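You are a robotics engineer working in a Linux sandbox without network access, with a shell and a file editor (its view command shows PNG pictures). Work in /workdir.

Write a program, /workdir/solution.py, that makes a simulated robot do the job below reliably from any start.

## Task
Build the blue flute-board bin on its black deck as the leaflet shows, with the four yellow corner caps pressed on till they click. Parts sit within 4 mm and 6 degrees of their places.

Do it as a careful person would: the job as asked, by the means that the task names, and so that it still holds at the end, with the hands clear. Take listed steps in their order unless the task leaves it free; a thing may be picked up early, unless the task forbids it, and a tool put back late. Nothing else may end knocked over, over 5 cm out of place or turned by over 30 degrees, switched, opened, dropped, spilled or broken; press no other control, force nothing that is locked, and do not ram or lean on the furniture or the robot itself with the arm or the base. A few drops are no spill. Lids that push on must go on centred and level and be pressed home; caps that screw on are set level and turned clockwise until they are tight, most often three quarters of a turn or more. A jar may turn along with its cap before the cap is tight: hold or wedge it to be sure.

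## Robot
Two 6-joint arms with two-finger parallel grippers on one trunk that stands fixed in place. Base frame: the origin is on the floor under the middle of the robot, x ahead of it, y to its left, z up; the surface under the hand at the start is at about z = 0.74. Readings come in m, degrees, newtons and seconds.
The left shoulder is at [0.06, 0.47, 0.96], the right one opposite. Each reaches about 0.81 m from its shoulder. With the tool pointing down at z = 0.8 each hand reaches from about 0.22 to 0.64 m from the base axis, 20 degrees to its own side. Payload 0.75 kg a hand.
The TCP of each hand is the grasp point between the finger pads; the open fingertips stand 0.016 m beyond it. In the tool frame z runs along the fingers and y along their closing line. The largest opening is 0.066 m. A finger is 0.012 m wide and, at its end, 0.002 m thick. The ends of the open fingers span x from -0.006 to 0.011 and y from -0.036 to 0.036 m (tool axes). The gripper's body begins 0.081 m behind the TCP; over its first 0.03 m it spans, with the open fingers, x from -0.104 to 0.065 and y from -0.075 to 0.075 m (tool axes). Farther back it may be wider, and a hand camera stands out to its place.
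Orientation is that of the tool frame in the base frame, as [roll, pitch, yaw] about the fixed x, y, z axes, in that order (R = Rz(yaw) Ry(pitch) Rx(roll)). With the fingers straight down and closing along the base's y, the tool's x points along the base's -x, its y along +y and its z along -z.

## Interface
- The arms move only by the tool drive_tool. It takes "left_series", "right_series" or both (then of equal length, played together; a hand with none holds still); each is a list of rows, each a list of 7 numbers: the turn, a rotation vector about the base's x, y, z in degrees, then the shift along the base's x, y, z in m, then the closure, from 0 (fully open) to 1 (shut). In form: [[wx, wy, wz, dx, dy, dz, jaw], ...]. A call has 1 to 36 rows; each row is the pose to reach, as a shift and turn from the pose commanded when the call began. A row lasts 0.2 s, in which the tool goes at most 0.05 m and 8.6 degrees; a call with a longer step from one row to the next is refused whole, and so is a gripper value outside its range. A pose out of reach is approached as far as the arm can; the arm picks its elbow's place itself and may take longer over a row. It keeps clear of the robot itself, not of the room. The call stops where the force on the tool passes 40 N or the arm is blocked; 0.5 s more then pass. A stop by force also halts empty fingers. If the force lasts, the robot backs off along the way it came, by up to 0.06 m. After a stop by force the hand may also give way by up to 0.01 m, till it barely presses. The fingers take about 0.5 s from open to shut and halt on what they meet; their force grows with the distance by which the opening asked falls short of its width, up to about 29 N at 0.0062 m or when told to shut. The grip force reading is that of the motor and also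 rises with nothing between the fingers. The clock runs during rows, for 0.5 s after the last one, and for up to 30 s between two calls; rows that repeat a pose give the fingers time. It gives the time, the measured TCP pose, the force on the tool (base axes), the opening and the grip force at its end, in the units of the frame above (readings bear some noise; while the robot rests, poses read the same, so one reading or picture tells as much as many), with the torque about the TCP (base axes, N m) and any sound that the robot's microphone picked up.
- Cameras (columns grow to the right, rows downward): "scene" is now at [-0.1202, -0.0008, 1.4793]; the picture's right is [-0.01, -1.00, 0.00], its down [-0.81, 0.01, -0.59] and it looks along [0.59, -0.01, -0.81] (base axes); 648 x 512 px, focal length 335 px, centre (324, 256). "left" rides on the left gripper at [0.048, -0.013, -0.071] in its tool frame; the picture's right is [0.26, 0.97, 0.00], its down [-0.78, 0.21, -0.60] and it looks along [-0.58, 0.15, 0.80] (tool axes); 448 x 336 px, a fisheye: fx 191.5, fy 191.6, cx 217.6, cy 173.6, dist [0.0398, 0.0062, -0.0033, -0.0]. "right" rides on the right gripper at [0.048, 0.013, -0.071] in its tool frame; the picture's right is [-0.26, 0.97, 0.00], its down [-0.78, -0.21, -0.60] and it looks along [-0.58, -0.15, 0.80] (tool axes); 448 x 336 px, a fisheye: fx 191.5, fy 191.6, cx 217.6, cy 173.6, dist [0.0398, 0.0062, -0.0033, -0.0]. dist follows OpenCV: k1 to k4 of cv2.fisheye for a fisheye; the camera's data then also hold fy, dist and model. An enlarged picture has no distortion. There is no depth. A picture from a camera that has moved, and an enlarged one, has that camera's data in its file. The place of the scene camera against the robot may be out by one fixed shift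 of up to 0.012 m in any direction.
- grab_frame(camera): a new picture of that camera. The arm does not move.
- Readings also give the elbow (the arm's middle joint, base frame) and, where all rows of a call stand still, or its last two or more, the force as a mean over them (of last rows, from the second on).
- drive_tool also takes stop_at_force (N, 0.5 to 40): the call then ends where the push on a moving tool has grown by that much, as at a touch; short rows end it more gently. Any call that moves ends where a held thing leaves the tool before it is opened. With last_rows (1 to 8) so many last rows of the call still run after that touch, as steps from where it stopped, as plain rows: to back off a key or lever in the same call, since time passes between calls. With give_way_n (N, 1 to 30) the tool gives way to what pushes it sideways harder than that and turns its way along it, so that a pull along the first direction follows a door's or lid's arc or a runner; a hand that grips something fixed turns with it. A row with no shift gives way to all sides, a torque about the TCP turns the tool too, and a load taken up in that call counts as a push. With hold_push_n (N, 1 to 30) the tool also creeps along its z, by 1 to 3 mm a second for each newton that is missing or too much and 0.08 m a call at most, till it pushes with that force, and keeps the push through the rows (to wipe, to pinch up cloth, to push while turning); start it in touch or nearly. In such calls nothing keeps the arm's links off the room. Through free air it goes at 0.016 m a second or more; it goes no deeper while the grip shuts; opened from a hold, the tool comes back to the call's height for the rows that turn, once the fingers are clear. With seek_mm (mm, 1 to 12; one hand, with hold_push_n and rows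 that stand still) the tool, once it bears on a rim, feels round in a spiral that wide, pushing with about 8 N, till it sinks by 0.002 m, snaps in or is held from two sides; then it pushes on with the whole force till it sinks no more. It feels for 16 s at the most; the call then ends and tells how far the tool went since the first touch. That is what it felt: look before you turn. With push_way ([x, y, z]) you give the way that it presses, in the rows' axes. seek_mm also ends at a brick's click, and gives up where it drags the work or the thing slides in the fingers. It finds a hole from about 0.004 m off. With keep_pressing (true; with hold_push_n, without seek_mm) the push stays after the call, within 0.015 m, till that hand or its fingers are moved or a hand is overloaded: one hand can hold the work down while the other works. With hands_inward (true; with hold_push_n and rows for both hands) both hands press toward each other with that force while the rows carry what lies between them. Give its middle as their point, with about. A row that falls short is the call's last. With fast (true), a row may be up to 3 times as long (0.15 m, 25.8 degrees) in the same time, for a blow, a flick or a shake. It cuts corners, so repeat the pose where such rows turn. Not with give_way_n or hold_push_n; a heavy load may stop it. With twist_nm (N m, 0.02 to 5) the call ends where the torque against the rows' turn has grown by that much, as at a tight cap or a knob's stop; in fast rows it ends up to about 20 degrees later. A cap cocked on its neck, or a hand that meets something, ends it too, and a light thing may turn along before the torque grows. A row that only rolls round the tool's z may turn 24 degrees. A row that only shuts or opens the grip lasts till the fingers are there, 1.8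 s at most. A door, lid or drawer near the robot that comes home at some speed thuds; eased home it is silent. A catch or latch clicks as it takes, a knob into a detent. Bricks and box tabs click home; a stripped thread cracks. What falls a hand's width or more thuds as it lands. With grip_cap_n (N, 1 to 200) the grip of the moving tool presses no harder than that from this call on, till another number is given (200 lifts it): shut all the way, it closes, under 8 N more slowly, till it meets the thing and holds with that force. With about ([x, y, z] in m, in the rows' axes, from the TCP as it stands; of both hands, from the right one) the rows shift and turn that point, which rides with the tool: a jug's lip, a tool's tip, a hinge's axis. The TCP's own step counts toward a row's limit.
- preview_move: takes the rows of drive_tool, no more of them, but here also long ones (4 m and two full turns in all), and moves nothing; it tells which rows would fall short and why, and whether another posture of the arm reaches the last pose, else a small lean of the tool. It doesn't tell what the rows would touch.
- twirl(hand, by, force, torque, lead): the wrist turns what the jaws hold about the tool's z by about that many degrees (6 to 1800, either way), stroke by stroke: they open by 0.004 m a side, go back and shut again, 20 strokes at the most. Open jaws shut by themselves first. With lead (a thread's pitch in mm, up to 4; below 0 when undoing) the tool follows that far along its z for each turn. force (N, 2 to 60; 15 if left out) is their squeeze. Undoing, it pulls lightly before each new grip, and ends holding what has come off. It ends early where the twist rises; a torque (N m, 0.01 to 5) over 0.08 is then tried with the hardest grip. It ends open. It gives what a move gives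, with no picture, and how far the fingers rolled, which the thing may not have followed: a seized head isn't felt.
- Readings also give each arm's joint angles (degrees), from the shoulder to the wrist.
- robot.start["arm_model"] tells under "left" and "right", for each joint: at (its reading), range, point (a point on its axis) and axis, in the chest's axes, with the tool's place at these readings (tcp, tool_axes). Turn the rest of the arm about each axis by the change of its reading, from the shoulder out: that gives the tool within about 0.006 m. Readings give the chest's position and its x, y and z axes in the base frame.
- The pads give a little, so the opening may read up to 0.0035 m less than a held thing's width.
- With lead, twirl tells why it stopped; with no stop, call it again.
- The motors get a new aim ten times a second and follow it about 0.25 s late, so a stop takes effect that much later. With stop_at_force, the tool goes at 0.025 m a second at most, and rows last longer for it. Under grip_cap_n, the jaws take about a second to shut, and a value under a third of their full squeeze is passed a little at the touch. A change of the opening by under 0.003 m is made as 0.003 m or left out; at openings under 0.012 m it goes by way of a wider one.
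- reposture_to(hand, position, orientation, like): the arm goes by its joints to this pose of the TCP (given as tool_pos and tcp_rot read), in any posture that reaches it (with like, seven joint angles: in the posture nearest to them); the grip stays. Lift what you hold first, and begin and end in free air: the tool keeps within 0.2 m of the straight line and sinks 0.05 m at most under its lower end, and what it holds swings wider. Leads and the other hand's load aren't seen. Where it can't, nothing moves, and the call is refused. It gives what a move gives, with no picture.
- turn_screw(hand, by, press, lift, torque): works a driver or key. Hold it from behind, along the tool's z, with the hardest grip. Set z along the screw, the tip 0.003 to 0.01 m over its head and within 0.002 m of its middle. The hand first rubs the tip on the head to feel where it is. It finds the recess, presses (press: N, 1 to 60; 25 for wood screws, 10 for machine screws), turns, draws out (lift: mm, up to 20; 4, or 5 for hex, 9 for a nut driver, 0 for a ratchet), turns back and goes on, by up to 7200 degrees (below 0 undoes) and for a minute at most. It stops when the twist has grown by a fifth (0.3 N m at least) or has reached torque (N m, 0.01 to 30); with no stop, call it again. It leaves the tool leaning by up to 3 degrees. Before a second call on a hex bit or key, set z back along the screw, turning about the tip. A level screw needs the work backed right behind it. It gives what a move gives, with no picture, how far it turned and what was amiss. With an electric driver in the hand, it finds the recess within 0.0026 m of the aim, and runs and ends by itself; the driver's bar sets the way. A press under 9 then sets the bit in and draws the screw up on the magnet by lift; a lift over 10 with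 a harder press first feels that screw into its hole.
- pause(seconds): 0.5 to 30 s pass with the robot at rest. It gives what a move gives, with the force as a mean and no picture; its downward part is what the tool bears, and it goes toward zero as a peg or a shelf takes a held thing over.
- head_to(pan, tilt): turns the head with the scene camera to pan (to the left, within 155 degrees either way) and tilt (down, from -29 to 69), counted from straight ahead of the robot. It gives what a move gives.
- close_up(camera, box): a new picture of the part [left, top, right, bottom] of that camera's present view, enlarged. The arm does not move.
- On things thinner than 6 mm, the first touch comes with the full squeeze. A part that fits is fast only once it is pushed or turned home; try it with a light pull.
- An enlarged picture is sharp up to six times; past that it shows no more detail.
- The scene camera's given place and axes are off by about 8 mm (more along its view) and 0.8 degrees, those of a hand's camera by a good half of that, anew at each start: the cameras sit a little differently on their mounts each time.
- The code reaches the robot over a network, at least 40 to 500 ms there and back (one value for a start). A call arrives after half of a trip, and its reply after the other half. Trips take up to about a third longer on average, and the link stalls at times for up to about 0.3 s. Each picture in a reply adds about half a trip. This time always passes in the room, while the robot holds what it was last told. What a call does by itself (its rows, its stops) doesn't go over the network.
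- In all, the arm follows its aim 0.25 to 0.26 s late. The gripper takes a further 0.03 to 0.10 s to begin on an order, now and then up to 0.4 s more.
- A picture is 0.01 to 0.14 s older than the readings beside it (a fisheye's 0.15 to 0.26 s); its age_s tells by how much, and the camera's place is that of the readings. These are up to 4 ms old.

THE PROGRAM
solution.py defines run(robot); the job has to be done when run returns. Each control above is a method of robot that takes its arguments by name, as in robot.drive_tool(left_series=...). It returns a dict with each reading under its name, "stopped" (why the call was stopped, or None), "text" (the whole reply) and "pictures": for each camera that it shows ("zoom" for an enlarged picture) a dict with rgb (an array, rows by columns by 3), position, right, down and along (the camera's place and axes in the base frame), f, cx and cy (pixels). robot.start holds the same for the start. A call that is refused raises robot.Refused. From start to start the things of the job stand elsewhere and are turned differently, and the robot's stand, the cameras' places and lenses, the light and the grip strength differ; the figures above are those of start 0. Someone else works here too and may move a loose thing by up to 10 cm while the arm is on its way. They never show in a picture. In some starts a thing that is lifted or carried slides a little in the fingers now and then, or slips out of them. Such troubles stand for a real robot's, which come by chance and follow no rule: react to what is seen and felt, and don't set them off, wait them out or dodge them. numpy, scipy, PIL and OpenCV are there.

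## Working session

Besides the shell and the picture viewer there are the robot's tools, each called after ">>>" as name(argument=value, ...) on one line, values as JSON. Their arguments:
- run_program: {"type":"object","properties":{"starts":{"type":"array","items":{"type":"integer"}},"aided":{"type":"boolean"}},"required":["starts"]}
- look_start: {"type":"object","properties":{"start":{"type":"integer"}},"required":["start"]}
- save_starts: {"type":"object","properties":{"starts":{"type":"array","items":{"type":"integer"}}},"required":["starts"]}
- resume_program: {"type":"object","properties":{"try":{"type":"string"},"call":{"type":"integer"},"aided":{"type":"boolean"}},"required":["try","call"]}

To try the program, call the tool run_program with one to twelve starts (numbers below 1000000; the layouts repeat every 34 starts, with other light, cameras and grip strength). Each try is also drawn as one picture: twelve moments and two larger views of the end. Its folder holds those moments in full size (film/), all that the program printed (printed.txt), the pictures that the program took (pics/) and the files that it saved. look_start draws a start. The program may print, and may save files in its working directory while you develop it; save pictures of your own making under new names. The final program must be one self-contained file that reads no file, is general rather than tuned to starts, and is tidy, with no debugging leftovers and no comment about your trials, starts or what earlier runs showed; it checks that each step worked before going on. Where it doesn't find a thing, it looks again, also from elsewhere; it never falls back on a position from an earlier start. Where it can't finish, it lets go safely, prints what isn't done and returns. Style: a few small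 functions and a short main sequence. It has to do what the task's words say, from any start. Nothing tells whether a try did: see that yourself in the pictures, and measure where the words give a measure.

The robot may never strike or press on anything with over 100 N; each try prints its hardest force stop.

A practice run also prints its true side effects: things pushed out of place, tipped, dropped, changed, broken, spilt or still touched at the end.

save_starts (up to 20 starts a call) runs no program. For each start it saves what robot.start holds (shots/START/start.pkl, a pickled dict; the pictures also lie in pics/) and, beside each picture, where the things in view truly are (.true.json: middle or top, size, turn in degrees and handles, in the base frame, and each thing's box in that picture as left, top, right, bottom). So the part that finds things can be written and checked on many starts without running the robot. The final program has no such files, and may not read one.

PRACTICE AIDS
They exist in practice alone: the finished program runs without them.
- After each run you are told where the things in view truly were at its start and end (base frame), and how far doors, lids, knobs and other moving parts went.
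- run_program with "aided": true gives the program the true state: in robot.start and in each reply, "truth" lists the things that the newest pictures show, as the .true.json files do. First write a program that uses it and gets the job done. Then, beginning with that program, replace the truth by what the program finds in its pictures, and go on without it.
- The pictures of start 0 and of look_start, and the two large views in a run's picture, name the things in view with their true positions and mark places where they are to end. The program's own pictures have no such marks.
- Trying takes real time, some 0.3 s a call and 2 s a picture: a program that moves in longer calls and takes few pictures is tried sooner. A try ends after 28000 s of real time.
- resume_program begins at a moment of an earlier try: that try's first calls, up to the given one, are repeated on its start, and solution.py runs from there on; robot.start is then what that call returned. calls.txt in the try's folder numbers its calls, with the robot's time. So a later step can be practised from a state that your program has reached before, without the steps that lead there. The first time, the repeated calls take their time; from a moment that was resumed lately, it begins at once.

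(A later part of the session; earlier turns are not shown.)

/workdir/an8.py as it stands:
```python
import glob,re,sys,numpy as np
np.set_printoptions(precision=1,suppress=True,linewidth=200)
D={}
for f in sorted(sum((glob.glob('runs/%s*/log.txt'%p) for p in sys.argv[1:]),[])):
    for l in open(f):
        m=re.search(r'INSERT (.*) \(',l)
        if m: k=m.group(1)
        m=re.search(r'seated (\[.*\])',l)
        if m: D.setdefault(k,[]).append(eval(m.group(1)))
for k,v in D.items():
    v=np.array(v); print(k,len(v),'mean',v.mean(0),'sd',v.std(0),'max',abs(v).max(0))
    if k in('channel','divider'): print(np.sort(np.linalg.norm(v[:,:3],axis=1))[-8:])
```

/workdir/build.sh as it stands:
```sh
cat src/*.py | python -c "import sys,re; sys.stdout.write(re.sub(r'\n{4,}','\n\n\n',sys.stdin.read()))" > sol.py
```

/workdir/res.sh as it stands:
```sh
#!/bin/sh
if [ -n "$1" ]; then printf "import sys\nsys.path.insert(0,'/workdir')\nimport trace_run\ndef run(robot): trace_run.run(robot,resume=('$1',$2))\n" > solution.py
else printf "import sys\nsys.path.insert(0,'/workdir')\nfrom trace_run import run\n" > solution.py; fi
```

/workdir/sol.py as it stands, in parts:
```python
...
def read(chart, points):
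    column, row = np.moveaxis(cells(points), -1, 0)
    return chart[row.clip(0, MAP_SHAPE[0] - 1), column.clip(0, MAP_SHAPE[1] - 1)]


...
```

```bash
cd /workdir; sh build.sh; ./res.sh; cat solution.py; cat trace_run.py; cat sm.sh lg.sh; ls v/STOP v/HOOK.py; ls runs | tail -8
```

```text
import sys
sys.path.insert(0,'/workdir')
from trace_run import run
"""runs sol.run with logging; resumes when RESUME is set"""
import os
os.environ['OMP_NUM_THREADS']=os.environ['OPENBLAS_NUM_THREADS']='1'
import sys,time,traceback,numpy as np,cv2,sol as S,dbg,off
from dbg import log
cv2.setNumThreads(1)
def v6(T): return np.r_[T[:3,3],S.turn_between(np.eye(4),T)].round(1).tolist()
def flat(T): return '(%.0f,%.0f,%.0f)'%(*T[:2,3],S.heading(T[:3,0]))
def wrap(name,before=None,after=None):
    f=getattr(S,name)
    def g(*a,**k):
        if before: before(*a,**k)
        r=f(*a,**k)
        if after: after(r,*a,**k)
        return r
    setattr(S,name,g)
def way(w): return '%s %s %s lean %.0f head %.0f tilt %d cost %.1f'%(w.arm.side,w.part.name,flat(w.part.T),S.arccos(-w.grasp[2,2]),S.heading(-(w.part.T@w.grasp)[:3,0]),w.tilt,w.cost)
def check(rig):
    """compares the model with the truth, when aided"""
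    tr=rig.robot.truth
    if not tr: return
    bad=[]; T=[(t,b) for t in tr for b in off.things_of([t])]; pairs=[]
    for t,b in T:
        c=[m for m in rig.things if m.shape is b.shape]
        if c: pairs.append((t,b,min(c,key=lambda m:S.norm(S.apply(m.T,m.shape.middle)-1000*np.array(t['centre'])))))
        else: bad.append('missing '+b.name)
    P=np.array([S.apply(m.T,m.shape.middle) for t,b,m in pairs]); Q=1000*np.array([t['centre'] for t,b,m in pairs]); ok=S.norm(P-Q,axis=1)<45
    for _ in range(3):
        R=S.Rotation.align_vectors((Q[ok]-Q[ok].mean(0))*[1,1,0],(P[ok]-P[ok].mean(0))*[1,1,0])[0]; E=R.apply(P-P[ok].mean(0))+Q[ok].mean(0)-Q; E[:,2]=P[:,2]-Q[:,2]; d=S.norm(E,axis=1); ok=d<max(5,np.median(d)*2)
    yaw=R.as_rotvec(degrees=True)[2]
    for (t,b,m),e in zip(pairs,E):
        per={S.POST:360,S.CAP:1}.get(b.kind,180); a=(S.heading(m.T[:3,0])+yaw-t['yaw']+per/2)%per-per/2
        if S.norm(e)>4 or abs(a)>4 or t.get('tilt',0)>2: bad.append('%s%s e%s a%.0f tilt%s'%(b.name,flat(b.T),e.round().tolist(),a,t.get('tilt')))
    if bad: log('  DIFFERS',bad)
def true_seat(rig,p):
    tr=rig.robot.truth or []; d=[t for t in tr if t['name'].startswith('bin deck')]
    c=[t for t in tr for b in off.things_of([t]) if b.shape is p.shape]
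    if not d or not c: return None
    yaw=d[0]['yaw']; yaw+=180*(abs((yaw-S.heading(rig.deck.T[:3,0])+180)%360-180)>90)
    D=S.on_table(*1000*np.array(d[0]['centre'][:2]),yaw)@p.seat
    e=min((S.apply(S.inv(D),1000*np.array(t['centre']))-p.shape.middle for t in c),key=S.norm)
    return e.round(1).tolist()
def trace():
    wrap('survey',lambda rig:dbg.keep(S,rig),lambda r,rig:check(rig))
    wrap('take',lambda w:log('TAKE',way(w)))
    wrap('drag',lambda w,p:log('DRAG',way(w),flat(p[0]),'->',flat(p[-1]),len(p)))
    wrap('lay_down',lambda arm,part,spot:log('LAY',part.name,flat(spot)))
    wrap('insert',lambda arm,part,seat:log('INSERT',part.name,flat(seat),'joints',arm.joints_for(S.over(arm,part,seat,0)).round().astype(int).tolist()))
    wrap('offset',None,lambda r,arm,part,seat,*a:log('  offset',v6(S.inv(S.place_of(arm.rig,seat))@part.T),'grip',v6(arm.grip.local)[::2],'lean',v6(S.inv(arm.rig.deck.T@seat)@S.place_of(arm.rig,seat))[:2],'Fz',arm.force[2]))
    wrap('find_posture',None,lambda r,rig,c,p:log('POSTURE',p.name,flat(p.T),p.kind.width,p.kind is p.kind.proper,'shown' if r else 'MISTAKEN'))
    wrap('way_across',None,lambda w,g,p:log('ACROSS',w.arm.side,'cost %.1f'%w.cost,v6(w.seat)))
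    wrap('poke',lambda arm,cap:log('POKE'))
    wrap('best_bearings',None,lambda r,a,p,b,s:(len(p)>1 or r[0]<.6) and log('  bearings',len(p),'%.2f'%r[0],r[1]))
    k0=S.look
    def look(arm,groups,*a,**k):
        k0(arm,groups,*a,**k)
        for p in k.get('also',()): log('  seated',v6(S.inv(p.seat)@p.local),'truly',true_seat(arm.rig,p))
    S.look=look
    f0=S.Arm.follow
    def follow(self,path,*a,**k):
        f0(self,path,*a,**k)
        if os.path.exists('/workdir/v/JOINTS'): log('    E',(path[-1]-self.joints).round(2),'mm',(self.reading-self.forward(path[-1])[2])[:3,3].round(1))
    S.Arm.follow=follow
    p0=S.Arm.press; F=[]; y0=S.Arm.play
    def play(self,c,*a,**k):
        q=self.joints; r=y0(self,c,*a,**k); F.append(self.force.tolist())
        if os.path.exists('/workdir/v/JOINTS'): log('    J moved',(self.joints-q).round(2),'lead',(self.inverse(self.command)-self.joints).round(2),'learnt',self.learnt[:,:3].round(2).tolist(),'F',self.force)
        return r
    S.Arm.play=play
    def press(self,f): z=self.hand.T[2,3]; p0(self,f); log('  press',f,'sank %.1f'%(z-self.hand.T[2,3]),'F',F[-2],'opening %.1f'%self.opening)
    S.Arm.press=press
    t0=S.Trouble.__init__
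    def init(self,*a): t0(self,*a); log('TROUBLE',*a)
    S.Trouble.__init__=init
def run(robot,resume=None):
    trace()
    if resume:
        robot,rig=dbg.resume(S,robot,*resume); S.Rig.__new__=lambda *a:rig; S.Rig.__init__=lambda *a:None; S.calibrate=lambda a:None
    else: robot=dbg.hook(S,robot)
    if os.path.exists('/workdir/v/HOOK.py'): exec(open('/workdir/v/HOOK.py').read(),dict(globals(),robot=robot))
    if os.path.exists('/workdir/v/STOP'):
        n=[int(open('/workdir/v/STOP').read())]; a0=S.advance
        def advance(*a):
            n[0]-=1
            try: a0(*a)
            finally:
                if n[0]<=0: raise SystemExit
        S.advance=advance
    try: S.run(robot)
    except SystemExit: pass
    except Exception: log(traceback.format_exc()); raise
#!/bin/sh
# summary of the logs of a batch
for d in runs/$1_*; do echo "== $d drags $(grep -c DRAG $d/log.txt) offsets $(grep -c ' offset' $d/log.txt)"; grep -E 'TROUBLE|DIFFERS|POSTURE|ACROSS|LAY|POKE|bearings 2|says .*(stop|thud)' $d/log.txt | sed 's/^\[\([0-9]*\) [0-9]*s\] */\1 /; s/, / /g' | awk '{k=$2 $3} k!=p || $2!="DIFFERS"{print} {p=k}' | cut -c1-170 | head -${N:-10}; done
#!/bin/sh
# lg.sh run from to [f]: log lines between calls; f keeps the fits
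awk -F'[][ ]' -v a=$2 -v b=$3 '$2>=a && $2<=b' runs/$1*/log.txt | { [ -n "$4" ] && cat || grep -v 'fit#'; } | sed 's/^\[\([0-9]*\) [0-9]*s\] */\1 /; s/, / /g' | cut -c1-${W:-170}
058_start24
058_start25
058_start26
058_start28
059_start21
059_start25
059_start26
059_start62ls: cannot access 'v/STOP': No such file or directory
ls: cannot access 'v/HOOK.py': No such file or directory
```

>>> run_program(starts=[26,25,24,7,60,59], aided=true)

```text
start 26: the program ran to its end; ended at 1175 s after 1040 calls; force stops 0; side effects: none; picture: runs/060_start26/film.png
truly, at the start (base frame, m): bin deck middle [0.38, 0.181, 0.754], turned -99.0 degrees; grooved corner post middle [0.55, -0.032, 0.806], turned -102.0 degrees; grooved corner post middle [0.538, -0.086, 0.806], turned -12.0 degrees; grooved corner post middle [0.527, -0.14, 0.806], turned -102.0 degrees; grooved corner post middle [0.515, -0.194, 0.806], turned -12.0 degrees; long bin wall middle [0.55, 0.473, 0.791], turned -86.0 degrees; edge channel middle [0.294, -0.119, 0.748], turned -150.0 degrees; long bin wall middle [0.6, 0.477, 0.791], turned -86.0 degrees; edge channel middle [0.37, -0.005, 0.748], turned -156.0 degrees; short bin wall middle [0.401, 0.464, 0.793], turned -86.0 degrees; short bin wall middle [0.451, 0.467, 0.793], turned -86.0 degrees; short bin wall middle [0.501, 0.47, 0.793], turned -86.0 degrees; corner cap middle [0.551, 0.255, 0.748], turned 26.0 degrees; corner cap middle [0.232, 0.169, 0.748], turned 10.0 degrees; corner cap middle [0.423, -0.276, 0.748], turned 155.0 degrees; corner cap middle [0.439, -0.167, 0.748], turned 51.0 degrees
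truly, at the end (base frame, m): bin deck middle [0.36, -0.063, 0.754], turned 79.0 degrees; grooved corner post middle [0.272, -0.148, 0.806], turned -11.0 degrees; grooved corner post middle [0.311, 0.049, 0.806], turned -101.0 degrees; grooved corner post middle [0.409, -0.175, 0.806], turned 79.0 degrees; grooved corner post middle [0.448, 0.022, 0.806], turned 169.0 degrees; long bin wall middle [0.429, -0.077, 0.811], turned 79.0 degrees; edge channel middle [0.291, -0.049, 0.85], turned 79.0 degrees; long bin wall middle [0.291, -0.049, 0.811], turned 79.0 degrees; edge channel middle [0.429, -0.078, 0.85], turned -101.0 degrees; short bin wall middle [0.359, -0.063, 0.791], turned -11.0 degrees; short bin wall middle [0.379, 0.036, 0.813], turned -11.0 degrees; short bin wall middle [0.34, -0.161, 0.813], turned -11.0 degrees; corner cap middle [0.448, 0.022, 0.866], turned -122.0 degrees; corner cap middle [0.272, -0.148, 0.866], turned 96.0 degrees; corner cap middle [0.311, 0.049, 0.866], turned 135.0 degrees; corner cap middle [0.409, -0.175, 0.866], turned -158.0 degrees
The bin is built.

start 25: the program ran to its end; ended at 1218 s after 1135 calls; force stops 0; side effects: none; picture: runs/060_start25/film.png
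truly, at the start (base frame, m): bin deck middle [0.463, 0.103, 0.754], turned -42.0 degrees; grooved corner post middle [0.491, -0.155, 0.806], turned -83.0 degrees; grooved corner post middle [0.497, -0.209, 0.806], turned 7.0 degrees; grooved corner post middle [0.504, -0.264, 0.806], turned -83.0 degrees; grooved corner post middle [0.51, -0.319, 0.806], turned 7.0 degrees; long bin wall middle [0.457, 0.367, 0.791], turned -109.0 degrees; edge channel middle [0.23, -0.21, 0.748], turned -92.0 degrees; long bin wall middle [0.504, 0.351, 0.791], turned -109.0 degrees; edge channel middle [0.335, -0.156, 0.748], turned -80.0 degrees; short bin wall middle [0.315, 0.414, 0.793], turned -109.0 degrees; short bin wall middle [0.362, 0.398, 0.793], turned -109.0 degrees; short bin wall middle [0.41, 0.382, 0.793], turned -109.0 degrees; corner cap middle [0.254, 0.034, 0.748], turned 96.0 degrees; corner cap middle [0.58, -0.125, 0.748], turned -100.0 degrees; corner cap middle [0.4, -0.148, 0.748], turned 27.0 degrees; corner cap middle [0.404, -0.415, 0.748], turned 55.0 degrees
truly, at the end (base frame, m): bin deck middle [0.439, 0.05, 0.754], turned -97.0 degrees; grooved corner post middle [0.52, 0.141, 0.806], turned 173.0 degrees; grooved corner post middle [0.358, -0.041, 0.806], turned -6.0 degrees; grooved corner post middle [0.497, -0.058, 0.806], turned 83.0 degrees; grooved corner post middle [0.381, 0.157, 0.806], turned -97.0 degrees; long bin wall middle [0.508, 0.042, 0.811], turned -96.0 degrees; edge channel middle [0.369, 0.058, 0.85], turned -96.0 degrees; long bin wall middle [0.369, 0.058, 0.811], turned -96.0 degrees; edge channel middle [0.508, 0.042, 0.85], turned 84.0 degrees; short bin wall middle [0.438, 0.05, 0.791], turned 173.0 degrees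; short bin wall middle [0.449, 0.149, 0.813], turned 174.0 degrees; short bin wall middle [0.428, -0.05, 0.813], turned 173.0 degrees; corner cap middle [0.52, 0.141, 0.866], turned -135.0 degrees; corner cap middle [0.381, 0.157, 0.866], turned -96.0 degrees; corner cap middle [0.358, -0.041, 0.866], turned 49.0 degrees; corner cap middle [0.497, -0.058, 0.866], turned 177.0 degrees
The bin is built.

start 24: the program ran to its end; ended at 1015 s after 1037 calls; force stops 0; side effects: none; picture: runs/060_start24/film.png
truly, at the start (base frame, m): bin deck middle [0.392, 0.052, 0.754], turned -90.0 degrees; grooved corner post middle [0.505, -0.199, 0.806], turned -87.0 degrees; grooved corner post middle [0.508, -0.254, 0.806], turned 3.0 degrees; grooved corner post middle [0.511, -0.309, 0.806], turned -87.0 degrees; grooved corner post middle [0.514, -0.364, 0.806], turned 3.0 degrees; long bin wall middle [0.451, 0.357, 0.791], turned -113.0 degrees; edge channel middle [0.274, -0.29, 0.748], turned -108.0 degrees; long bin wall middle [0.496, 0.337, 0.791], turned -113.0 degrees; edge channel middle [0.6, -0.035, 0.748], turned 99.0 degrees; short bin wall middle [0.313, 0.417, 0.793], turned -113.0 degrees; short bin wall middle [0.359, 0.397, 0.793], turned -113.0 degrees; short bin wall middle [0.405, 0.377, 0.793], turned -113.0 degrees; corner cap middle [0.25, 0.062, 0.748], turned 147.0 degrees; corner cap middle [0.282, -0.144, 0.748], turned -170.0 degrees; corner cap middle [0.435, -0.24, 0.748], turned 179.0 degrees; corner cap middle [0.387, -0.433, 0.748], turned -143.0 degrees
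truly, at the end (base frame, m): bin deck middle [0.402, -0.038, 0.754], turned 47.0 degrees; grooved corner post middle [0.282, -0.063, 0.806], turned -43.0 degrees; grooved corner post middle [0.419, 0.084, 0.806], turned -133.0 degrees; grooved corner post middle [0.385, -0.158, 0.806], turned 47.0 degrees; grooved corner post middle [0.521, -0.012, 0.806], turned 137.0 degrees; long bin wall middle [0.453, -0.085, 0.811], turned -133.0 degrees; edge channel middle [0.452, -0.086, 0.85], turned -133.0 degrees; long bin wall middle [0.35, 0.01, 0.811], turned -133.0 degrees; edge channel middle [0.35, 0.01, 0.85], turned 47.0 degrees; short bin wall middle [0.401, -0.037, 0.791], turned 137.0 degrees; short bin wall middle [0.47, 0.035, 0.813], turned 137.0 degrees; short bin wall middle [0.333, -0.11, 0.813], turned 137.0 degrees; corner cap middle [0.419, 0.084, 0.866], turned 153.0 degrees; corner cap middle [0.385, -0.158, 0.866], turned -130.0 degrees; corner cap middle [0.282, -0.063, 0.866], turned -119.0 degrees; corner cap middle [0.521, -0.012, 0.866], turned 162.0 degrees
Trouble: the cap is not where it was
The bin is built.

start 7: the program ran to its end; ended at 1365 s after 1153 calls; force stops 0; side effects: none; picture: runs/060_start7/film.png
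truly, at the start (base frame, m): bin deck middle [0.456, 0.055, 0.754], turned -173.0 degrees; grooved corner post middle [0.519, -0.193, 0.806], turned -86.0 degrees; grooved corner post middle [0.523, -0.248, 0.806], turned 4.0 degrees; grooved corner post middle [0.526, -0.303, 0.806], turned -86.0 degrees; grooved corner post middle [0.529, -0.358, 0.806], turned 4.0 degrees; long bin wall middle [0.417, 0.35, 0.791], turned -63.0 degrees; edge channel middle [0.284, -0.353, 0.748], turned -85.0 degrees; long bin wall middle [0.462, 0.373, 0.791], turned -63.0 degrees; edge channel middle [0.335, -0.158, 0.748], turned 8.0 degrees; short bin wall middle [0.284, 0.281, 0.793], turned -63.0 degrees; short bin wall middle [0.328, 0.304, 0.793], turned -63.0 degrees; short bin wall middle [0.373, 0.327, 0.793], turned -63.0 degrees; corner cap middle [0.637, -0.338, 0.748], turned 8.0 degrees; corner cap middle [0.448, -0.246, 0.748], turned 14.0 degrees; corner cap middle [0.522, -0.492, 0.748], turned 126.0 degrees; corner cap middle [0.497, -0.105, 0.748], turned -99.0 degrees
truly, at the end (base frame, m): bin deck middle [0.375, -0.113, 0.754], turned 55.0 degrees; grooved corner post middle [0.374, 0.009, 0.806], turned -124.0 degrees; grooved corner post middle [0.376, -0.236, 0.807], turned 55.0 degrees; grooved corner post middle [0.49, -0.071, 0.806], turned 145.0 degrees; grooved corner post middle [0.261, -0.156, 0.806], turned -35.0 degrees; long bin wall middle [0.432, -0.154, 0.811], turned -124.0 degrees; edge channel middle [0.317, -0.075, 0.85], turned -124.0 degrees; long bin wall middle [0.317, -0.075, 0.811], turned -125.0 degrees; edge channel middle [0.432, -0.154, 0.85], turned 55.0 degrees; short bin wall middle [0.374, -0.113, 0.791], turned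 -35.0 degrees; short bin wall middle [0.318, -0.196, 0.813], turned -35.0 degrees; short bin wall middle [0.431, -0.03, 0.813], turned -35.0 degrees; corner cap middle [0.374, 0.009, 0.866], turned 68.0 degrees; corner cap middle [0.49, -0.071, 0.866], turned -86.0 degrees; corner cap middle [0.261, -0.156, 0.866], turned -150.0 degrees; corner cap middle [0.376, -0.236, 0.866], turned 10.0 degrees
The bin is built.

start 60: the program ran to its end; ended at 1006 s after 980 calls; force stops 0; side effects: none; picture: runs/060_start60/film.png
truly, at the start (base frame, m): bin deck middle [0.38, 0.181, 0.754], turned -99.0 degrees; grooved corner post middle [0.55, -0.032, 0.806], turned -102.0 degrees; grooved corner post middle [0.538, -0.086, 0.806], turned -12.0 degrees; grooved corner post middle [0.527, -0.14, 0.806], turned -102.0 degrees; grooved corner post middle [0.515, -0.194, 0.806], turned -12.0 degrees; long bin wall middle [0.55, 0.473, 0.791], turned -86.0 degrees; edge channel middle [0.294, -0.119, 0.748], turned -150.0 degrees; long bin wall middle [0.6, 0.477, 0.791], turned -86.0 degrees; edge channel middle [0.37, -0.005, 0.748], turned -156.0 degrees; short bin wall middle [0.401, 0.464, 0.793], turned -86.0 degrees; short bin wall middle [0.451, 0.467, 0.793], turned -86.0 degrees; short bin wall middle [0.501, 0.47, 0.793], turned -86.0 degrees; corner cap middle [0.551, 0.255, 0.748], turned 26.0 degrees; corner cap middle [0.232, 0.169, 0.748], turned 10.0 degrees; corner cap middle [0.423, -0.276, 0.748], turned 155.0 degrees; corner cap middle [0.439, -0.167, 0.748], turned 51.0 degrees
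truly, at the end (base frame, m): bin deck middle [0.342, -0.044, 0.754], turned 80.0 degrees; grooved corner post middle [0.256, -0.13, 0.806], turned -10.0 degrees; grooved corner post middle [0.29, 0.067, 0.806], turned -100.0 degrees; grooved corner post middle [0.394, -0.154, 0.806], turned 80.0 degrees; grooved corner post middle [0.427, 0.043, 0.806], turned 170.0 degrees; long bin wall middle [0.411, -0.056, 0.811], turned 80.0 degrees; edge channel middle [0.273, -0.031, 0.85], turned 80.0 degrees; long bin wall middle [0.273, -0.031, 0.811], turned 80.0 degrees; edge channel middle [0.411, -0.056, 0.85], turned -100.0 degrees; short bin wall middle [0.342, -0.044, 0.791], turned -10.0 degrees; short bin wall middle [0.358, 0.055, 0.813], turned -10.0 degrees; short bin wall middle [0.324, -0.142, 0.813], turned -10.0 degrees; corner cap middle [0.394, -0.154, 0.866], turned 125.0 degrees; corner cap middle [0.256, -0.13, 0.866], turned 57.0 degrees; corner cap middle [0.29, 0.067, 0.866], turned 158.0 degrees; corner cap middle [0.427, 0.043, 0.866], turned -141.0 degrees
The bin is built.

start 59: the program ran to its end; ended at 1526 s after 1136 calls; force stops 0; side effects: none; picture: runs/060_start59/film.png
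truly, at the start (base frame, m): bin deck middle [0.463, 0.103, 0.754], turned -42.0 degrees; grooved corner post middle [0.491, -0.155, 0.806], turned -83.0 degrees; grooved corner post middle [0.497, -0.209, 0.806], turned 7.0 degrees; grooved corner post middle [0.504, -0.264, 0.806], turned -83.0 degrees; grooved corner post middle [0.51, -0.319, 0.806], turned 7.0 degrees; long bin wall middle [0.457, 0.367, 0.791], turned -109.0 degrees; edge channel middle [0.23, -0.21, 0.748], turned -92.0 degrees; long bin wall middle [0.504, 0.351, 0.791], turned -109.0 degrees; edge channel middle [0.335, -0.156, 0.748], turned -80.0 degrees; short bin wall middle [0.315, 0.414, 0.793], turned -109.0 degrees; short bin wall middle [0.362, 0.398, 0.793], turned -109.0 degrees; short bin wall middle [0.41, 0.382, 0.793], turned -109.0 degrees; corner cap middle [0.254, 0.034, 0.748], turned 96.0 degrees; corner cap middle [0.58, -0.125, 0.748], turned -100.0 degrees; corner cap middle [0.4, -0.148, 0.748], turned 27.0 degrees; corner cap middle [0.404, -0.415, 0.748], turned 55.0 degrees
truly, at the end (base frame, m): bin deck middle [0.384, 0.011, 0.754], turned 172.0 degrees; grooved corner post middle [0.474, -0.072, 0.806], turned 82.0 degrees; grooved corner post middle [0.295, 0.093, 0.806], turned -98.0 degrees; grooved corner post middle [0.276, -0.045, 0.806], turned -8.0 degrees; grooved corner post middle [0.493, 0.067, 0.806], turned 172.0 degrees; long bin wall middle [0.374, -0.058, 0.811], turned 172.0 degrees; edge channel middle [0.374, -0.058, 0.85], turned 172.0 degrees; long bin wall middle [0.394, 0.08, 0.811], turned 172.0 degrees; edge channel middle [0.394, 0.08, 0.85], turned -7.0 degrees; short bin wall middle [0.384, 0.012, 0.791], turned 82.0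 degrees; short bin wall middle [0.484, -0.002, 0.813], turned 82.0 degrees; short bin wall middle [0.285, 0.024, 0.813], turned 82.0 degrees; corner cap middle [0.493, 0.067, 0.866], turned 73.0 degrees; corner cap middle [0.295, 0.093, 0.866], turned -93.0 degrees; corner cap middle [0.276, -0.045, 0.866], turned 9.0 degrees; corner cap middle [0.474, -0.072, 0.866], turned 157.0 degrees
The bin is built.
```

```bash
cd /workdir; ./sm.sh 060; python an8.py 2>/dev/null | tail -20
```

```text
== runs/060_start24 drags 3 offsets 73
914 TROUBLE the cap is not where it was
923 POSTURE cap (330,129,-20) 30 True shown
== runs/060_start25 drags 5 offsets 77
== runs/060_start26 drags 3 offsets 74
== runs/060_start59 drags 6 offsets 74
76 bearings 2 0.88 1028
549 bearings 2 0.91 1273
604 bearings 2 0.89 1187
== runs/060_start60 drags 2 offsets 68
306 bearings 2 0.70 610
== runs/060_start7 drags 4 offsets 80
14 DIFFERS ['cap(637,-338,8) e[-115.0 -153.0 -0.0] a0 tilt0']
31 POSTURE cap (634,-340,-5) 30 True shown
498 bearings 2 0.89 974
1135 POKE
```

```bash
cd /workdir; python -m pyflakes sol.py 2>&1 | head; python -m pycodestyle --max-line-length=120 sol.py 2>&1 | head; awk 'length>120' sol.py | wc -l; grep -n -B3 -A2 '^# ------' sol.py | cut -c1-90 | head -80; grep -n -i -E 'truth|debug|open\(|pickle|print' sol.py
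```

```text
python3.13: No module named pyflakes
python3.13: No module named pycodestyle
0
24-    """A step has not worked."""
25-
26-
27:# ---------------------------------------------------------------- poses
28-
29-def stack(*values):
--
84-    return pose(stack(x, y, TABLE), stack(0, 0, yaw))
85-
86-
87:# ---------------------------------------------------------------- shapes
88-
89-def box(x, y, z):
--
224-        return self is other or (self.parent is not None and self.parent.rides_on(othe
225-
226-
227:# ---------------------------------------------------------------- fitting shapes to p
228-
229-ALIKE = ('black', 'grey', 'finger'), ('blue',), ('yellow',), ('brown',)
--
436-    hits, count = np.sum([matches[body] for body in bodies], 0)
437-    return hits / (count + 10)
438-
439:# ---------------------------------------------------------------- arms
440-
441-UPPER_ARM, FOREARM, HAND = 305.8, 300.0, 199.7
--
688-            arm.learn()
689-
690-
691:# ---------------------------------------------------------------- the parts
692-
693-def grasps(heights, headings, leans, offsets=(0,), aside=0):
--
773-    return np.vstack([apply(body.T, body.shape.corners) for body in bodies])
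774-
775-
776:# ---------------------------------------------------------------- maps of the table
777-
778-CELL, MAP_CORNER, MAP_SHAPE = 2.0, np.array([60, -700]), (720, 480)  # rows run along 
--
809-    return grown(heights, 4)
810-
811-
812:# ---------------------------------------------------------------- finding things
813-
814-COLOURS = 'table', 'black', 'grey', 'blue', 'yellow', 'brown'
--
999-        orient_posts(rig, rig.picture(rig.scene, corners_of(*posts), 4), posts)
1000-
1001-
1002:# ---------------------------------------------------------------- planning
1003-
1004-FINGER_SKIN = FINGERS[0].skin(10)
--
1232-    return [part for part in rig.loose() if read(relief([part]), points).any()]
1233-
1234-
1235:# ---------------------------------------------------------------- handling
1236-
1237-HAND_DOUBT, FIRST_DOUBT, MOUNT_DOUBT = (3, 3, 3, 1, 1, 1), (15, 15, 12, 4, 4, 4), (4,
--
1564-    let_go(arm, way.part.kind)
1565-
1566-
1567:# ---------------------------------------------------------------- the job
1568-
1569-def open_seats(rig):
509:        """Takes the hand's fitted pose as the truth behind the present reading."""
1103:def footprint(kind):
1110:    own, points = relief([rig.deck]) > 0, footprint(DECK)
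1187:    busy[tuple(cells(spread(path, footprint(DECK))).reshape(-1, 2).T[::-1])] = True
1189:    room = gaps(spots, footprint(part.kind), busy)
1231:    points = spread(path, footprint(DECK))
1641:    print('Not finished. Still to be set:', ', '.join(f'{count} x {name}' for name, count in left.items() if count))
1654:                return print('The bin is built.')
1658:            print('Trouble:', trouble)
```

```bash
cd /workdir; printf '\n' >> src/b_vision.py; sed -i 's/"""Takes the hand.s fitted pose as the truth behind the present reading."""/"""Keeps the difference between the hand'"'"'s fitted pose and the present reading."""/' src/c_arms.py; sh build.sh; sed -n 434,442p sol.py; sed -n 508,512p sol.py
python - <<'E'
import ast,re,collections
s=open('sol.py').read(); t=ast.parse(s)
words=collections.Counter(re.findall(r'\w+',s))
names=[n.name for n in ast.walk(t) if isinstance(n,(ast.FunctionDef,ast.ClassDef))]
names+=[n.id for n in ast.walk(t) if isinstance(n,ast.Name) and isinstance(n.ctx,ast.Store)]
names+=[n.attr for n in ast.walk(t) if isinstance(n,ast.Attribute) and isinstance(n.ctx,ast.Store)]
names+=[a.asname or a.name for n in ast.walk(t) if isinstance(n,(ast.Import,ast.ImportFrom)) for a in n.names]
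print('used once:',sorted({n for n in names if words[n]==1}))
E
cp sol.py solution.py; cp sol.py v/sol_061.py; rm -rf v/src_061; cp -r src v/src_061; python -c "import solution; print('ok')"; ls -d runs/* | sed 's/.*start//' | sort -n | uniq | tr '\n' ' '
```

```text
def share(matches, *bodies):
    hits, count = np.sum([matches[body] for body in bodies], 0)
    return hits / (count + 10)


# ---------------------------------------------------------------- arms

UPPER_ARM, FOREARM, HAND = 305.8, 300.0, 199.7

    def learn(self):
        """Keeps the difference between the hand's fitted pose and the present reading."""
        axes = self.own_axes(self.reading)
        self.error = inv(axes) @ self.hand.local @ inv(self.reading) @ axes
used once: []
ok
0 1 2 3 4 5 6 7 8 9 12 15 16 17 18 19 20 21 22 23 24 25 26 27 28 34 35 36 37 38 39 40 41 42 43 44 45 46 47 48 49 50 51 52 53 59 60 62 68 69 70 71 72 73 74 76 78 82 84 86 87 
```

>>> run_program(starts=[29,30,31,32,33,112])

```text
start 29: the program ran to its end; ended at 1264 s after 1139 calls; force stops 0; side effects: none; picture: runs/061_start29/film.png
truly, at the start (base frame, m): bin deck middle [0.468, 0.093, 0.754], turned -23.0 degrees; grooved corner post middle [0.49, -0.21, 0.806], turned -97.0 degrees; grooved corner post middle [0.484, -0.265, 0.806], turned -7.0 degrees; grooved corner post middle [0.477, -0.319, 0.806], turned -97.0 degrees; grooved corner post middle [0.47, -0.374, 0.806], turned -7.0 degrees; long bin wall middle [0.51, 0.379, 0.791], turned -89.0 degrees; edge channel middle [0.264, -0.346, 0.748], turned -72.0 degrees; long bin wall middle [0.56, 0.38, 0.791], turned -89.0 degrees; edge channel middle [0.386, -0.237, 0.748], turned 81.0 degrees; short bin wall middle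 [0.36, 0.376, 0.793], turned -89.0 degrees; short bin wall middle [0.41, 0.377, 0.793], turned -89.0 degrees; short bin wall middle [0.46, 0.378, 0.793], turned -89.0 degrees; corner cap middle [0.28, -0.048, 0.748], turned 108.0 degrees; corner cap middle [0.243, 0.031, 0.748], turned -118.0 degrees; corner cap middle [0.436, -0.091, 0.748], turned 141.0 degrees; corner cap middle [0.559, -0.124, 0.748], turned 129.0 degrees
truly, at the end (base frame, m): bin deck middle [0.462, 0.066, 0.754], turned 17.0 degrees; grooved corner post middle [0.388, -0.031, 0.806], turned 17.0 degrees; grooved corner post middle [0.346, 0.103, 0.806], turned -73.0 degrees; grooved corner post middle [0.579, 0.028, 0.806], turned 107.0 degrees; grooved corner post middle [0.537, 0.162, 0.806], turned -163.0 degrees; long bin wall middle [0.442, 0.133, 0.811], turned -163.0 degrees; edge channel middle [0.484, -0.001, 0.85], turned -163.0 degrees; long bin wall middle [0.484, -0.001, 0.811], turned -163.0 degrees; edge channel middle [0.442, 0.133, 0.85], turned 17.0 degrees; short bin wall middle [0.463, 0.065, 0.791], turned 107.0 degrees; short bin wall middle [0.367, 0.036, 0.813], turned 107.0 degrees; short bin wall middle [0.558, 0.095, 0.813], turned 107.0 degrees; corner cap middle [0.388, -0.031, 0.866], turned 86.0 degrees; corner cap middle [0.537, 0.162, 0.866], turned 17.0 degrees; corner cap middle [0.346, 0.103, 0.866], turned 129.0 degrees; corner cap middle [0.579, 0.028, 0.866], turned 99.0 degrees
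The bin is built.

start 30: the program ran to its end; ended at 1253 s after 1090 calls; force stops 0; side effects: none; picture: runs/061_start30/film.png
truly, at the start (base frame, m): bin deck middle [0.389, 0.122, 0.754], turned -82.0 degrees; grooved corner post middle [0.536, -0.132, 0.806], turned -97.0 degrees; grooved corner post middle [0.53, -0.187, 0.806], turned -7.0 degrees; grooved corner post middle [0.523, -0.242, 0.806], turned -97.0 degrees; grooved corner post middle [0.516, -0.296, 0.806], turned -7.0 degrees; long bin wall middle [0.535, 0.404, 0.791], turned -67.0 degrees; edge channel middle [0.301, -0.256, 0.748], turned 102.0 degrees; long bin wall middle [0.581, 0.423, 0.791], turned -67.0 degrees; edge channel middle [0.367, -0.186, 0.748], turned 86.0 degrees; short bin wall middle [0.396, 0.346, 0.793], turned -67.0 degrees; short bin wall middle [0.442, 0.365, 0.793], turned -67.0 degrees; short bin wall middle [0.489, 0.384, 0.793], turned -67.0 degrees; corner cap middle [0.598, 0.083, 0.748], turned -41.0 degrees; corner cap middle [0.423, -0.086, 0.748], turned 143.0 degrees; corner cap middle [0.649, -0.17, 0.748], turned -156.0 degrees; corner cap middle [0.4, -0.366, 0.748], turned -80.0 degrees
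truly, at the end (base frame, m): bin deck middle [0.361, 0.068, 0.754], turned -84.0 degrees; grooved corner post middle [0.44, -0.025, 0.806], turned 96.0 degrees; grooved corner post middle [0.281, 0.16, 0.806], turned -84.0 degrees; grooved corner post middle [0.42, 0.174, 0.806], turned -175.0 degrees; grooved corner post middle [0.301, -0.039, 0.806], turned 6.0 degrees; long bin wall middle [0.291, 0.06, 0.811], turned 96.0 degrees; edge channel middle [0.291, 0.06, 0.85], turned 96.0 degrees; long bin wall middle [0.43, 0.075, 0.811], turned 96.0 degrees; edge channel middle [0.43, 0.074, 0.85], turned 96.0 degrees; short bin wall middle [0.359, 0.067, 0.791], turned 6.0 degrees; short bin wall middle [0.35, 0.168, 0.813], turned 6.0 degrees; short bin wall middle [0.37, -0.032, 0.813], turned 6.0 degrees; corner cap middle [0.42, 0.174, 0.866], turned 18.0 degrees; corner cap middle [0.301, -0.039, 0.866], turned 35.0 degrees; corner cap middle [0.281, 0.16, 0.866], turned -54.0 degrees; corner cap middle [0.44, -0.025, 0.866], turned -14.0 degrees
The bin is built.

start 31: the program ran to its end; ended at 1461 s after 1204 calls; force stops 0; side effects: none; picture: runs/061_start31/film.png
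truly, at the start (base frame, m): bin deck middle [0.499, 0.119, 0.754], turned 90.0 degrees; grooved corner post middle [0.477, -0.128, 0.806], turned -72.0 degrees; grooved corner post middle [0.494, -0.18, 0.806], turned 18.0 degrees; grooved corner post middle [0.511, -0.232, 0.806], turned -72.0 degrees; grooved corner post middle [0.528, -0.285, 0.806], turned 18.0 degrees; long bin wall middle [0.512, 0.367, 0.791], turned -97.0 degrees; edge channel middle [0.362, -0.351, 0.748], turned -117.0 degrees; long bin wall middle [0.562, 0.361, 0.791], turned -97.0 degrees; edge channel middle [0.329, -0.076, 0.748], turned -92.0 degrees; short bin wall middle [0.363, 0.386, 0.793], turned -97.0 degrees; short bin wall middle [0.413, 0.38, 0.793], turned -97.0 degrees; short bin wall middle [0.462, 0.373, 0.793], turned -97.0 degrees; corner cap middle [0.32, 0.159, 0.748], turned -156.0 degrees; corner cap middle [0.242, -0.149, 0.748], turned 61.0 degrees; corner cap middle [0.392, -0.106, 0.748], turned -136.0 degrees; corner cap middle [0.611, -0.149, 0.748], turned -1.0 degrees
truly, at the end (base frame, m): bin deck middle [0.371, 0.015, 0.754], turned -60.0 degrees; grooved corner post middle [0.381, 0.137, 0.806], turned -150.0 degrees; grooved corner post middle [0.481, -0.037, 0.806], turned 120.0 degrees; grooved corner post middle [0.36, -0.107, 0.806], turned 30.0 degrees; grooved corner post middle [0.26, 0.066, 0.806], turned -60.0 degrees; long bin wall middle [0.31, -0.021, 0.811], turned -60.0 degrees; edge channel middle [0.432, 0.05, 0.85], turned -60.0 degrees; long bin wall middle [0.432, 0.05, 0.811], turned -60.0 degrees; edge channel middle [0.31, -0.02, 0.85], turned 120.0 degrees; short bin wall middle [0.37, 0.015, 0.791], turned 30.0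 degrees; short bin wall middle [0.421, -0.072, 0.813], turned 30.0 degrees; short bin wall middle [0.32, 0.102, 0.813], turned 30.0 degrees; corner cap middle [0.36, -0.107, 0.866], turned -132.0 degrees; corner cap middle [0.26, 0.066, 0.866], turned -44.0 degrees; corner cap middle [0.481, -0.037, 0.866], turned -58.0 degrees; corner cap middle [0.381, 0.137, 0.866], turned 76.0 degrees
The bin is built.

start 32: the program ran to its end; ended at 1737 s after 1170 calls; force stops 0; side effects: none; picture: runs/061_start32/film.png
truly, at the start (base frame, m): bin deck middle [0.4, 0.158, 0.754], turned -175.0 degrees; grooved corner post middle [0.491, -0.107, 0.806], turned -79.0 degrees; grooved corner post middle [0.501, -0.161, 0.806], turned 11.0 degrees; grooved corner post middle [0.512, -0.215, 0.806], turned -79.0 degrees; grooved corner post middle [0.522, -0.269, 0.806], turned 11.0 degrees; long bin wall middle [0.418, 0.42, 0.791], turned -106.0 degrees; edge channel middle [0.274, -0.27, 0.748], turned -15.0 degrees; long bin wall middle [0.466, 0.406, 0.791], turned -106.0 degrees; edge channel middle [0.213, -0.032, 0.748], turned -85.0 degrees; short bin wall middle [0.274, 0.461, 0.793], turned -106.0 degrees; short bin wall middle [0.322, 0.448, 0.793], turned -106.0 degrees; short bin wall middle [0.37, 0.434, 0.793], turned -106.0 degrees; corner cap middle [0.222, -0.203, 0.748], turned -113.0 degrees; corner cap middle [0.301, -0.123, 0.748], turned -15.0 degrees; corner cap middle [0.307, -0.354, 0.748], turned -138.0 degrees; corner cap middle [0.399, -0.348, 0.748], turned 96.0 degrees
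truly, at the end (base frame, m): bin deck middle [0.373, 0.038, 0.754], turned -48.0 degrees; grooved corner post middle [0.492, 0.01, 0.806], turned 132.0 degrees; grooved corner post middle [0.358, 0.159, 0.806], turned -138.0 degrees; grooved corner post middle [0.388, -0.083, 0.806], turned 42.0 degrees; grooved corner post middle [0.254, 0.066, 0.806], turned -48.0 degrees; long bin wall middle [0.425, 0.085, 0.811], turned -48.0 degrees; edge channel middle [0.426, 0.084, 0.85], turned 132.0 degrees; long bin wall middle [0.322, -0.01, 0.811], turned -48.0 degrees; edge channel middle [0.322, -0.01, 0.85], turned 132.0 degrees; short bin wall middle [0.373, 0.037, 0.791], turned -138.0 degrees; short bin wall middle [0.306, 0.112, 0.813], turned -138.0 degrees; short bin wall middle [0.44, -0.037, 0.813], turned -138.0 degrees; corner cap middle [0.388, -0.083, 0.866], turned -10.0 degrees; corner cap middle [0.492, 0.01, 0.866], turned -107.0 degrees; corner cap middle [0.254, 0.066, 0.866], turned -145.0 degrees; corner cap middle [0.358, 0.159, 0.866], turned -169.0 degrees
Trouble: the channel has slid
The bin is built.

start 33: the program ran to its end; ended at 1420 s after 1148 calls; force stops 0; side effects: none; picture: runs/061_start33/film.png
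truly, at the start (base frame, m): bin deck middle [0.407, 0.227, 0.754], turned 162.0 degrees; grooved corner post middle [0.571, -0.07, 0.806], turned -84.0 degrees; grooved corner post middle [0.577, -0.124, 0.806], turned 6.0 degrees; grooved corner post middle [0.583, -0.179, 0.806], turned -84.0 degrees; grooved corner post middle [0.589, -0.234, 0.806], turned 6.0 degrees; long bin wall middle [0.487, 0.506, 0.791], turned -66.0 degrees; edge channel middle [0.309, -0.006, 0.748], turned -115.0 degrees; long bin wall middle [0.533, 0.526, 0.791], turned -66.0 degrees; edge channel middle [0.515, 0.033, 0.748], turned -149.0 degrees; short bin wall middle [0.35, 0.445, 0.793], turned -66.0 degrees; short bin wall middle [0.396, 0.465, 0.793], turned -66.0 degrees; short bin wall middle [0.441, 0.486, 0.793], turned -66.0 degrees; corner cap middle [0.592, 0.238, 0.748], turned 161.0 degrees; corner cap middle [0.378, -0.125, 0.748], turned 14.0 degrees; corner cap middle [0.273, -0.152, 0.748], turned 138.0 degrees; corner cap middle [0.356, -0.196, 0.748], turned 143.0 degrees
truly, at the end (base frame, m): bin deck middle [0.381, 0.195, 0.754], turned -38.0 degrees; grooved corner post middle [0.259, 0.201, 0.806], turned -37.0 degrees; grooved corner post middle [0.345, 0.312, 0.806], turned -128.0 degrees; grooved corner post middle [0.504, 0.19, 0.806], turned 142.0 degrees; grooved corner post middle [0.418, 0.078, 0.806], turned 52.0 degrees; long bin wall middle [0.424, 0.251, 0.811], turned -38.0 degrees; edge channel middle [0.338, 0.14, 0.85], turned -38.0 degrees; long bin wall middle [0.338, 0.14, 0.811], turned -38.0 degrees; edge channel middle [0.423, 0.252, 0.85], turned 142.0 degrees; short bin wall middle [0.38, 0.196, 0.791], turned -128.0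 degrees; short bin wall middle [0.424, 0.17, 0.778], turned 57.0 degrees; short bin wall middle [0.302, 0.256, 0.813], turned -127.0 degrees; corner cap middle [0.418, 0.078, 0.866], turned 138.0 degrees; corner cap middle [0.504, 0.19, 0.866], turned -3.0 degrees; corner cap middle [0.259, 0.201, 0.866], turned 97.0 degrees; corner cap middle [0.356, -0.196, 0.748], turned 143.0 degrees
Trouble: the short wall is not between the fingers
Trouble: the short wall is not between the fingers
Trouble: the short wall is not between the fingers
Trouble: the short wall is not between the fingers
Trouble: the short wall is not between the fingers
Trouble: the short wall is not between the fingers
Trouble: the short wall is not between the fingers
Trouble: the short wall is not between the fingers
Not finished. Still to be set: 1 x cap

start 112: the program ran to its end; ended at 1153 s after 1103 calls; force stops 0; side effects: none; picture: runs/061_start112/film.png
truly, at the start (base frame, m): bin deck middle [0.524, 0.038, 0.754], turned -111.0 degrees; grooved corner post middle [0.562, -0.257, 0.806], turned -102.0 degrees; grooved corner post middle [0.551, -0.311, 0.806], turned -12.0 degrees; grooved corner post middle [0.539, -0.365, 0.806], turned -102.0 degrees; grooved corner post middle [0.528, -0.419, 0.806], turned -12.0 degrees; long bin wall middle [0.564, 0.311, 0.791], turned -113.0 degrees; edge channel middle [0.305, -0.234, 0.748], turned 90.0 degrees; long bin wall middle [0.61, 0.292, 0.791], turned -113.0 degrees; edge channel middle [0.459, -0.34, 0.748], turned -89.0 degrees; short bin wall middle [0.426, 0.37, 0.793], turned -113.0 degrees; short bin wall middle [0.472, 0.351, 0.793], turned -113.0 degrees; short bin wall middle [0.518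, 0.331, 0.793], turned -113.0 degrees; corner cap middle [0.364, -0.126, 0.748], turned 44.0 degrees; corner cap middle [0.679, -0.419, 0.748], turned 89.0 degrees; corner cap middle [0.65, -0.22, 0.748], turned -122.0 degrees; corner cap middle [0.52, -0.155, 0.748], turned 60.0 degrees
truly, at the end (base frame, m): bin deck middle [0.345, -0.074, 0.754], turned 90.0 degrees; grooved corner post middle [0.414, -0.175, 0.807], turned 90.0 degrees; grooved corner post middle [0.275, 0.026, 0.806], turned -90.0 degrees; grooved corner post middle [0.416, 0.025, 0.806], turned 180.0 degrees; grooved corner post middle [0.274, -0.174, 0.806], turned 0.0 degrees; long bin wall middle [0.275, -0.074, 0.811], turned -90.0 degrees; edge channel middle [0.275, -0.075, 0.85], turned 90.0 degrees; long bin wall middle [0.415, -0.075, 0.811], turned -90.0 degrees; edge channel middle [0.415, -0.077, 0.85], turned -90.0 degrees; short bin wall middle [0.344, -0.075, 0.791], turned 180.0 degrees; short bin wall middle [0.345, 0.026, 0.813], turned 179.0 degrees; short bin wall middle [0.344, -0.175, 0.813], turned 179.0 degrees; corner cap middle [0.414, -0.176, 0.866], turned 14.0 degrees; corner cap middle [0.416, 0.025, 0.866], turned 137.0 degrees; corner cap middle [0.275, 0.026, 0.866], turned -97.0 degrees; corner cap middle [0.274, -0.174, 0.866], turned -164.0 degrees
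The bin is built.
```

View /workdir/runs/061_start33/film.png

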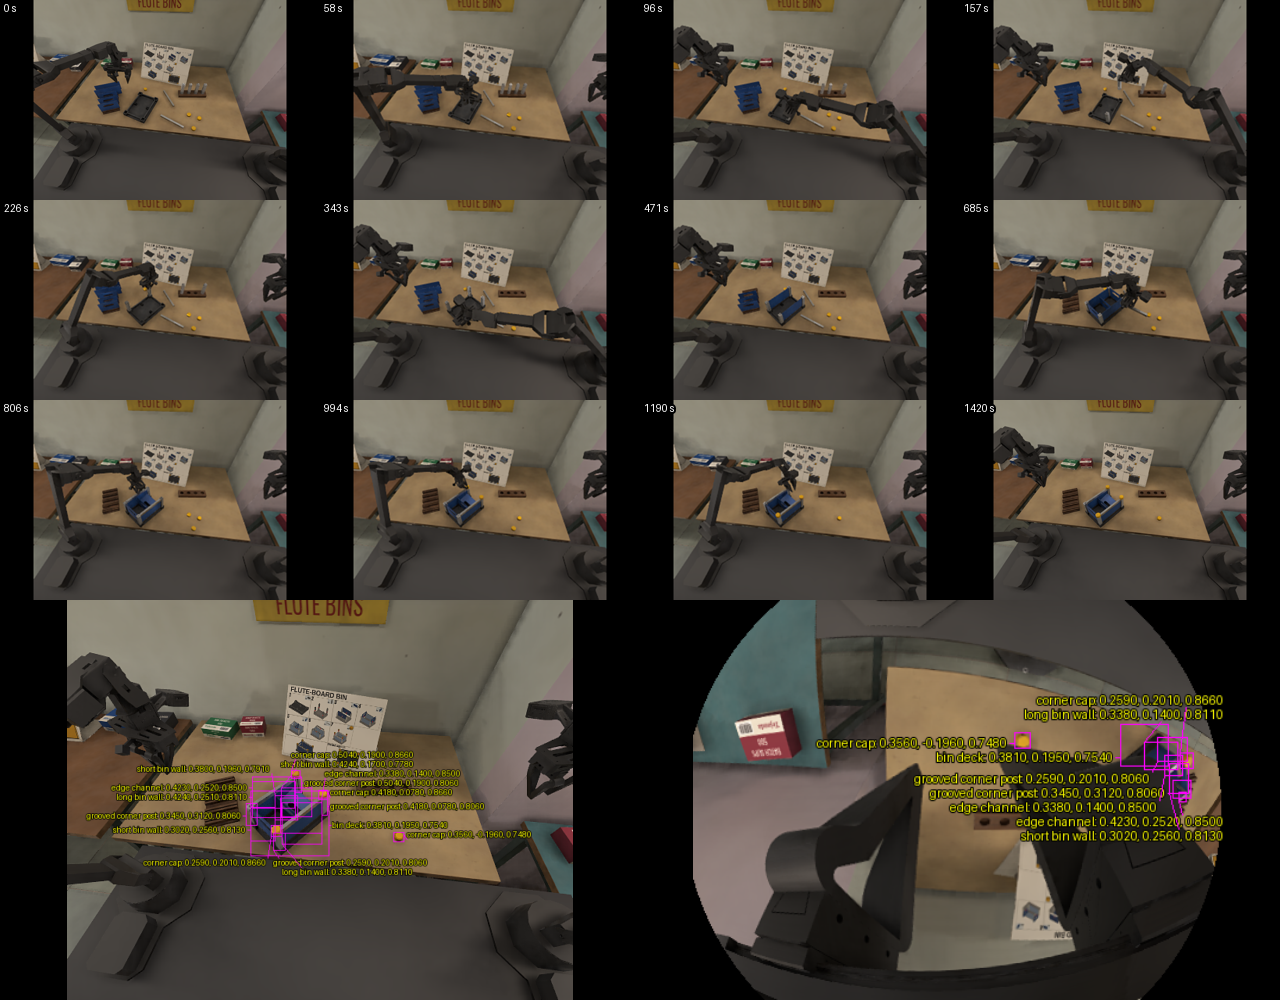

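```bash
cd /workdir; ls runs/061_start33; ls runs/061_start33/pics | wc -l; ls runs/061_start33/film; cat seq.py; head -30 runs/061_start33/calls.txt | cut -c1-200
```

```text
calls.txt
film
film.png
pics
printed.txt
solution.py
1270
00_0s.png
01_58s.png
02_96s.png
03_157s.png
04_226s.png
05_343s.png
06_471s.png
07_685s.png
08_806s.png
09_994s.png
10_1190s.png
11_1420s.png
"""seq.py RUN from to: the calls of a self-contained run, with picture numbers"""
import sys,glob,os
d=glob.glob('runs/%s*'%sys.argv[1])[0]; a,b=int(sys.argv[2]),int(sys.argv[3])
files=sorted((f for f in os.listdir(d+'/pics') if f.endswith('.png') and not f.startswith('000_')),key=lambda f:int(f.split('_')[0]))
k=0; out=[]
for l in open(d+'/calls.txt'):
    w=l.split()
    if not w[0].isdigit(): continue
    n=int(w[0]); s={'drive_tool':'d','reposture_to':'R'}.get(w[3])
    if not s: s=files[k].split('.')[0].replace('_zoom','z').replace('_left','L').replace('_right','R'); k+=1
    if a<=n<=b: out.append(('[%d %ss]'%(n,w[1].split('.')[0]) if n%25==0 else '')+s)
print(' '.join(out))
1 0.8 s reposture_to
2 1.8 s drive_tool
3 1.8 s grab_frame
4 2.7 s reposture_to
5 3.7 s drive_tool
6 3.7 s grab_frame
7 6.4 s drive_tool
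8 7.4 s drive_tool
9 10.9 s drive_tool
10 11.9 s drive_tool
11 12.0 s close_up
12 12.1 s close_up
13 12.1 s close_up
14 28.5 s close_up
15 35.1 s drive_tool
16 38.7 s drive_tool
17 39.6 s drive_tool
18 39.7 s grab_frame
19 40.7 s grab_frame
20 40.8 s close_up
21 40.9 s close_up
22 43.9 s drive_tool
23 44.0 s grab_frame
24 44.0 s close_up
25 44.1 s close_up
26 46.0 s drive_tool
27 46.1 s grab_frame
28 46.2 s close_up
29 46.3 s close_up
30 47.7 s drive_tool
```

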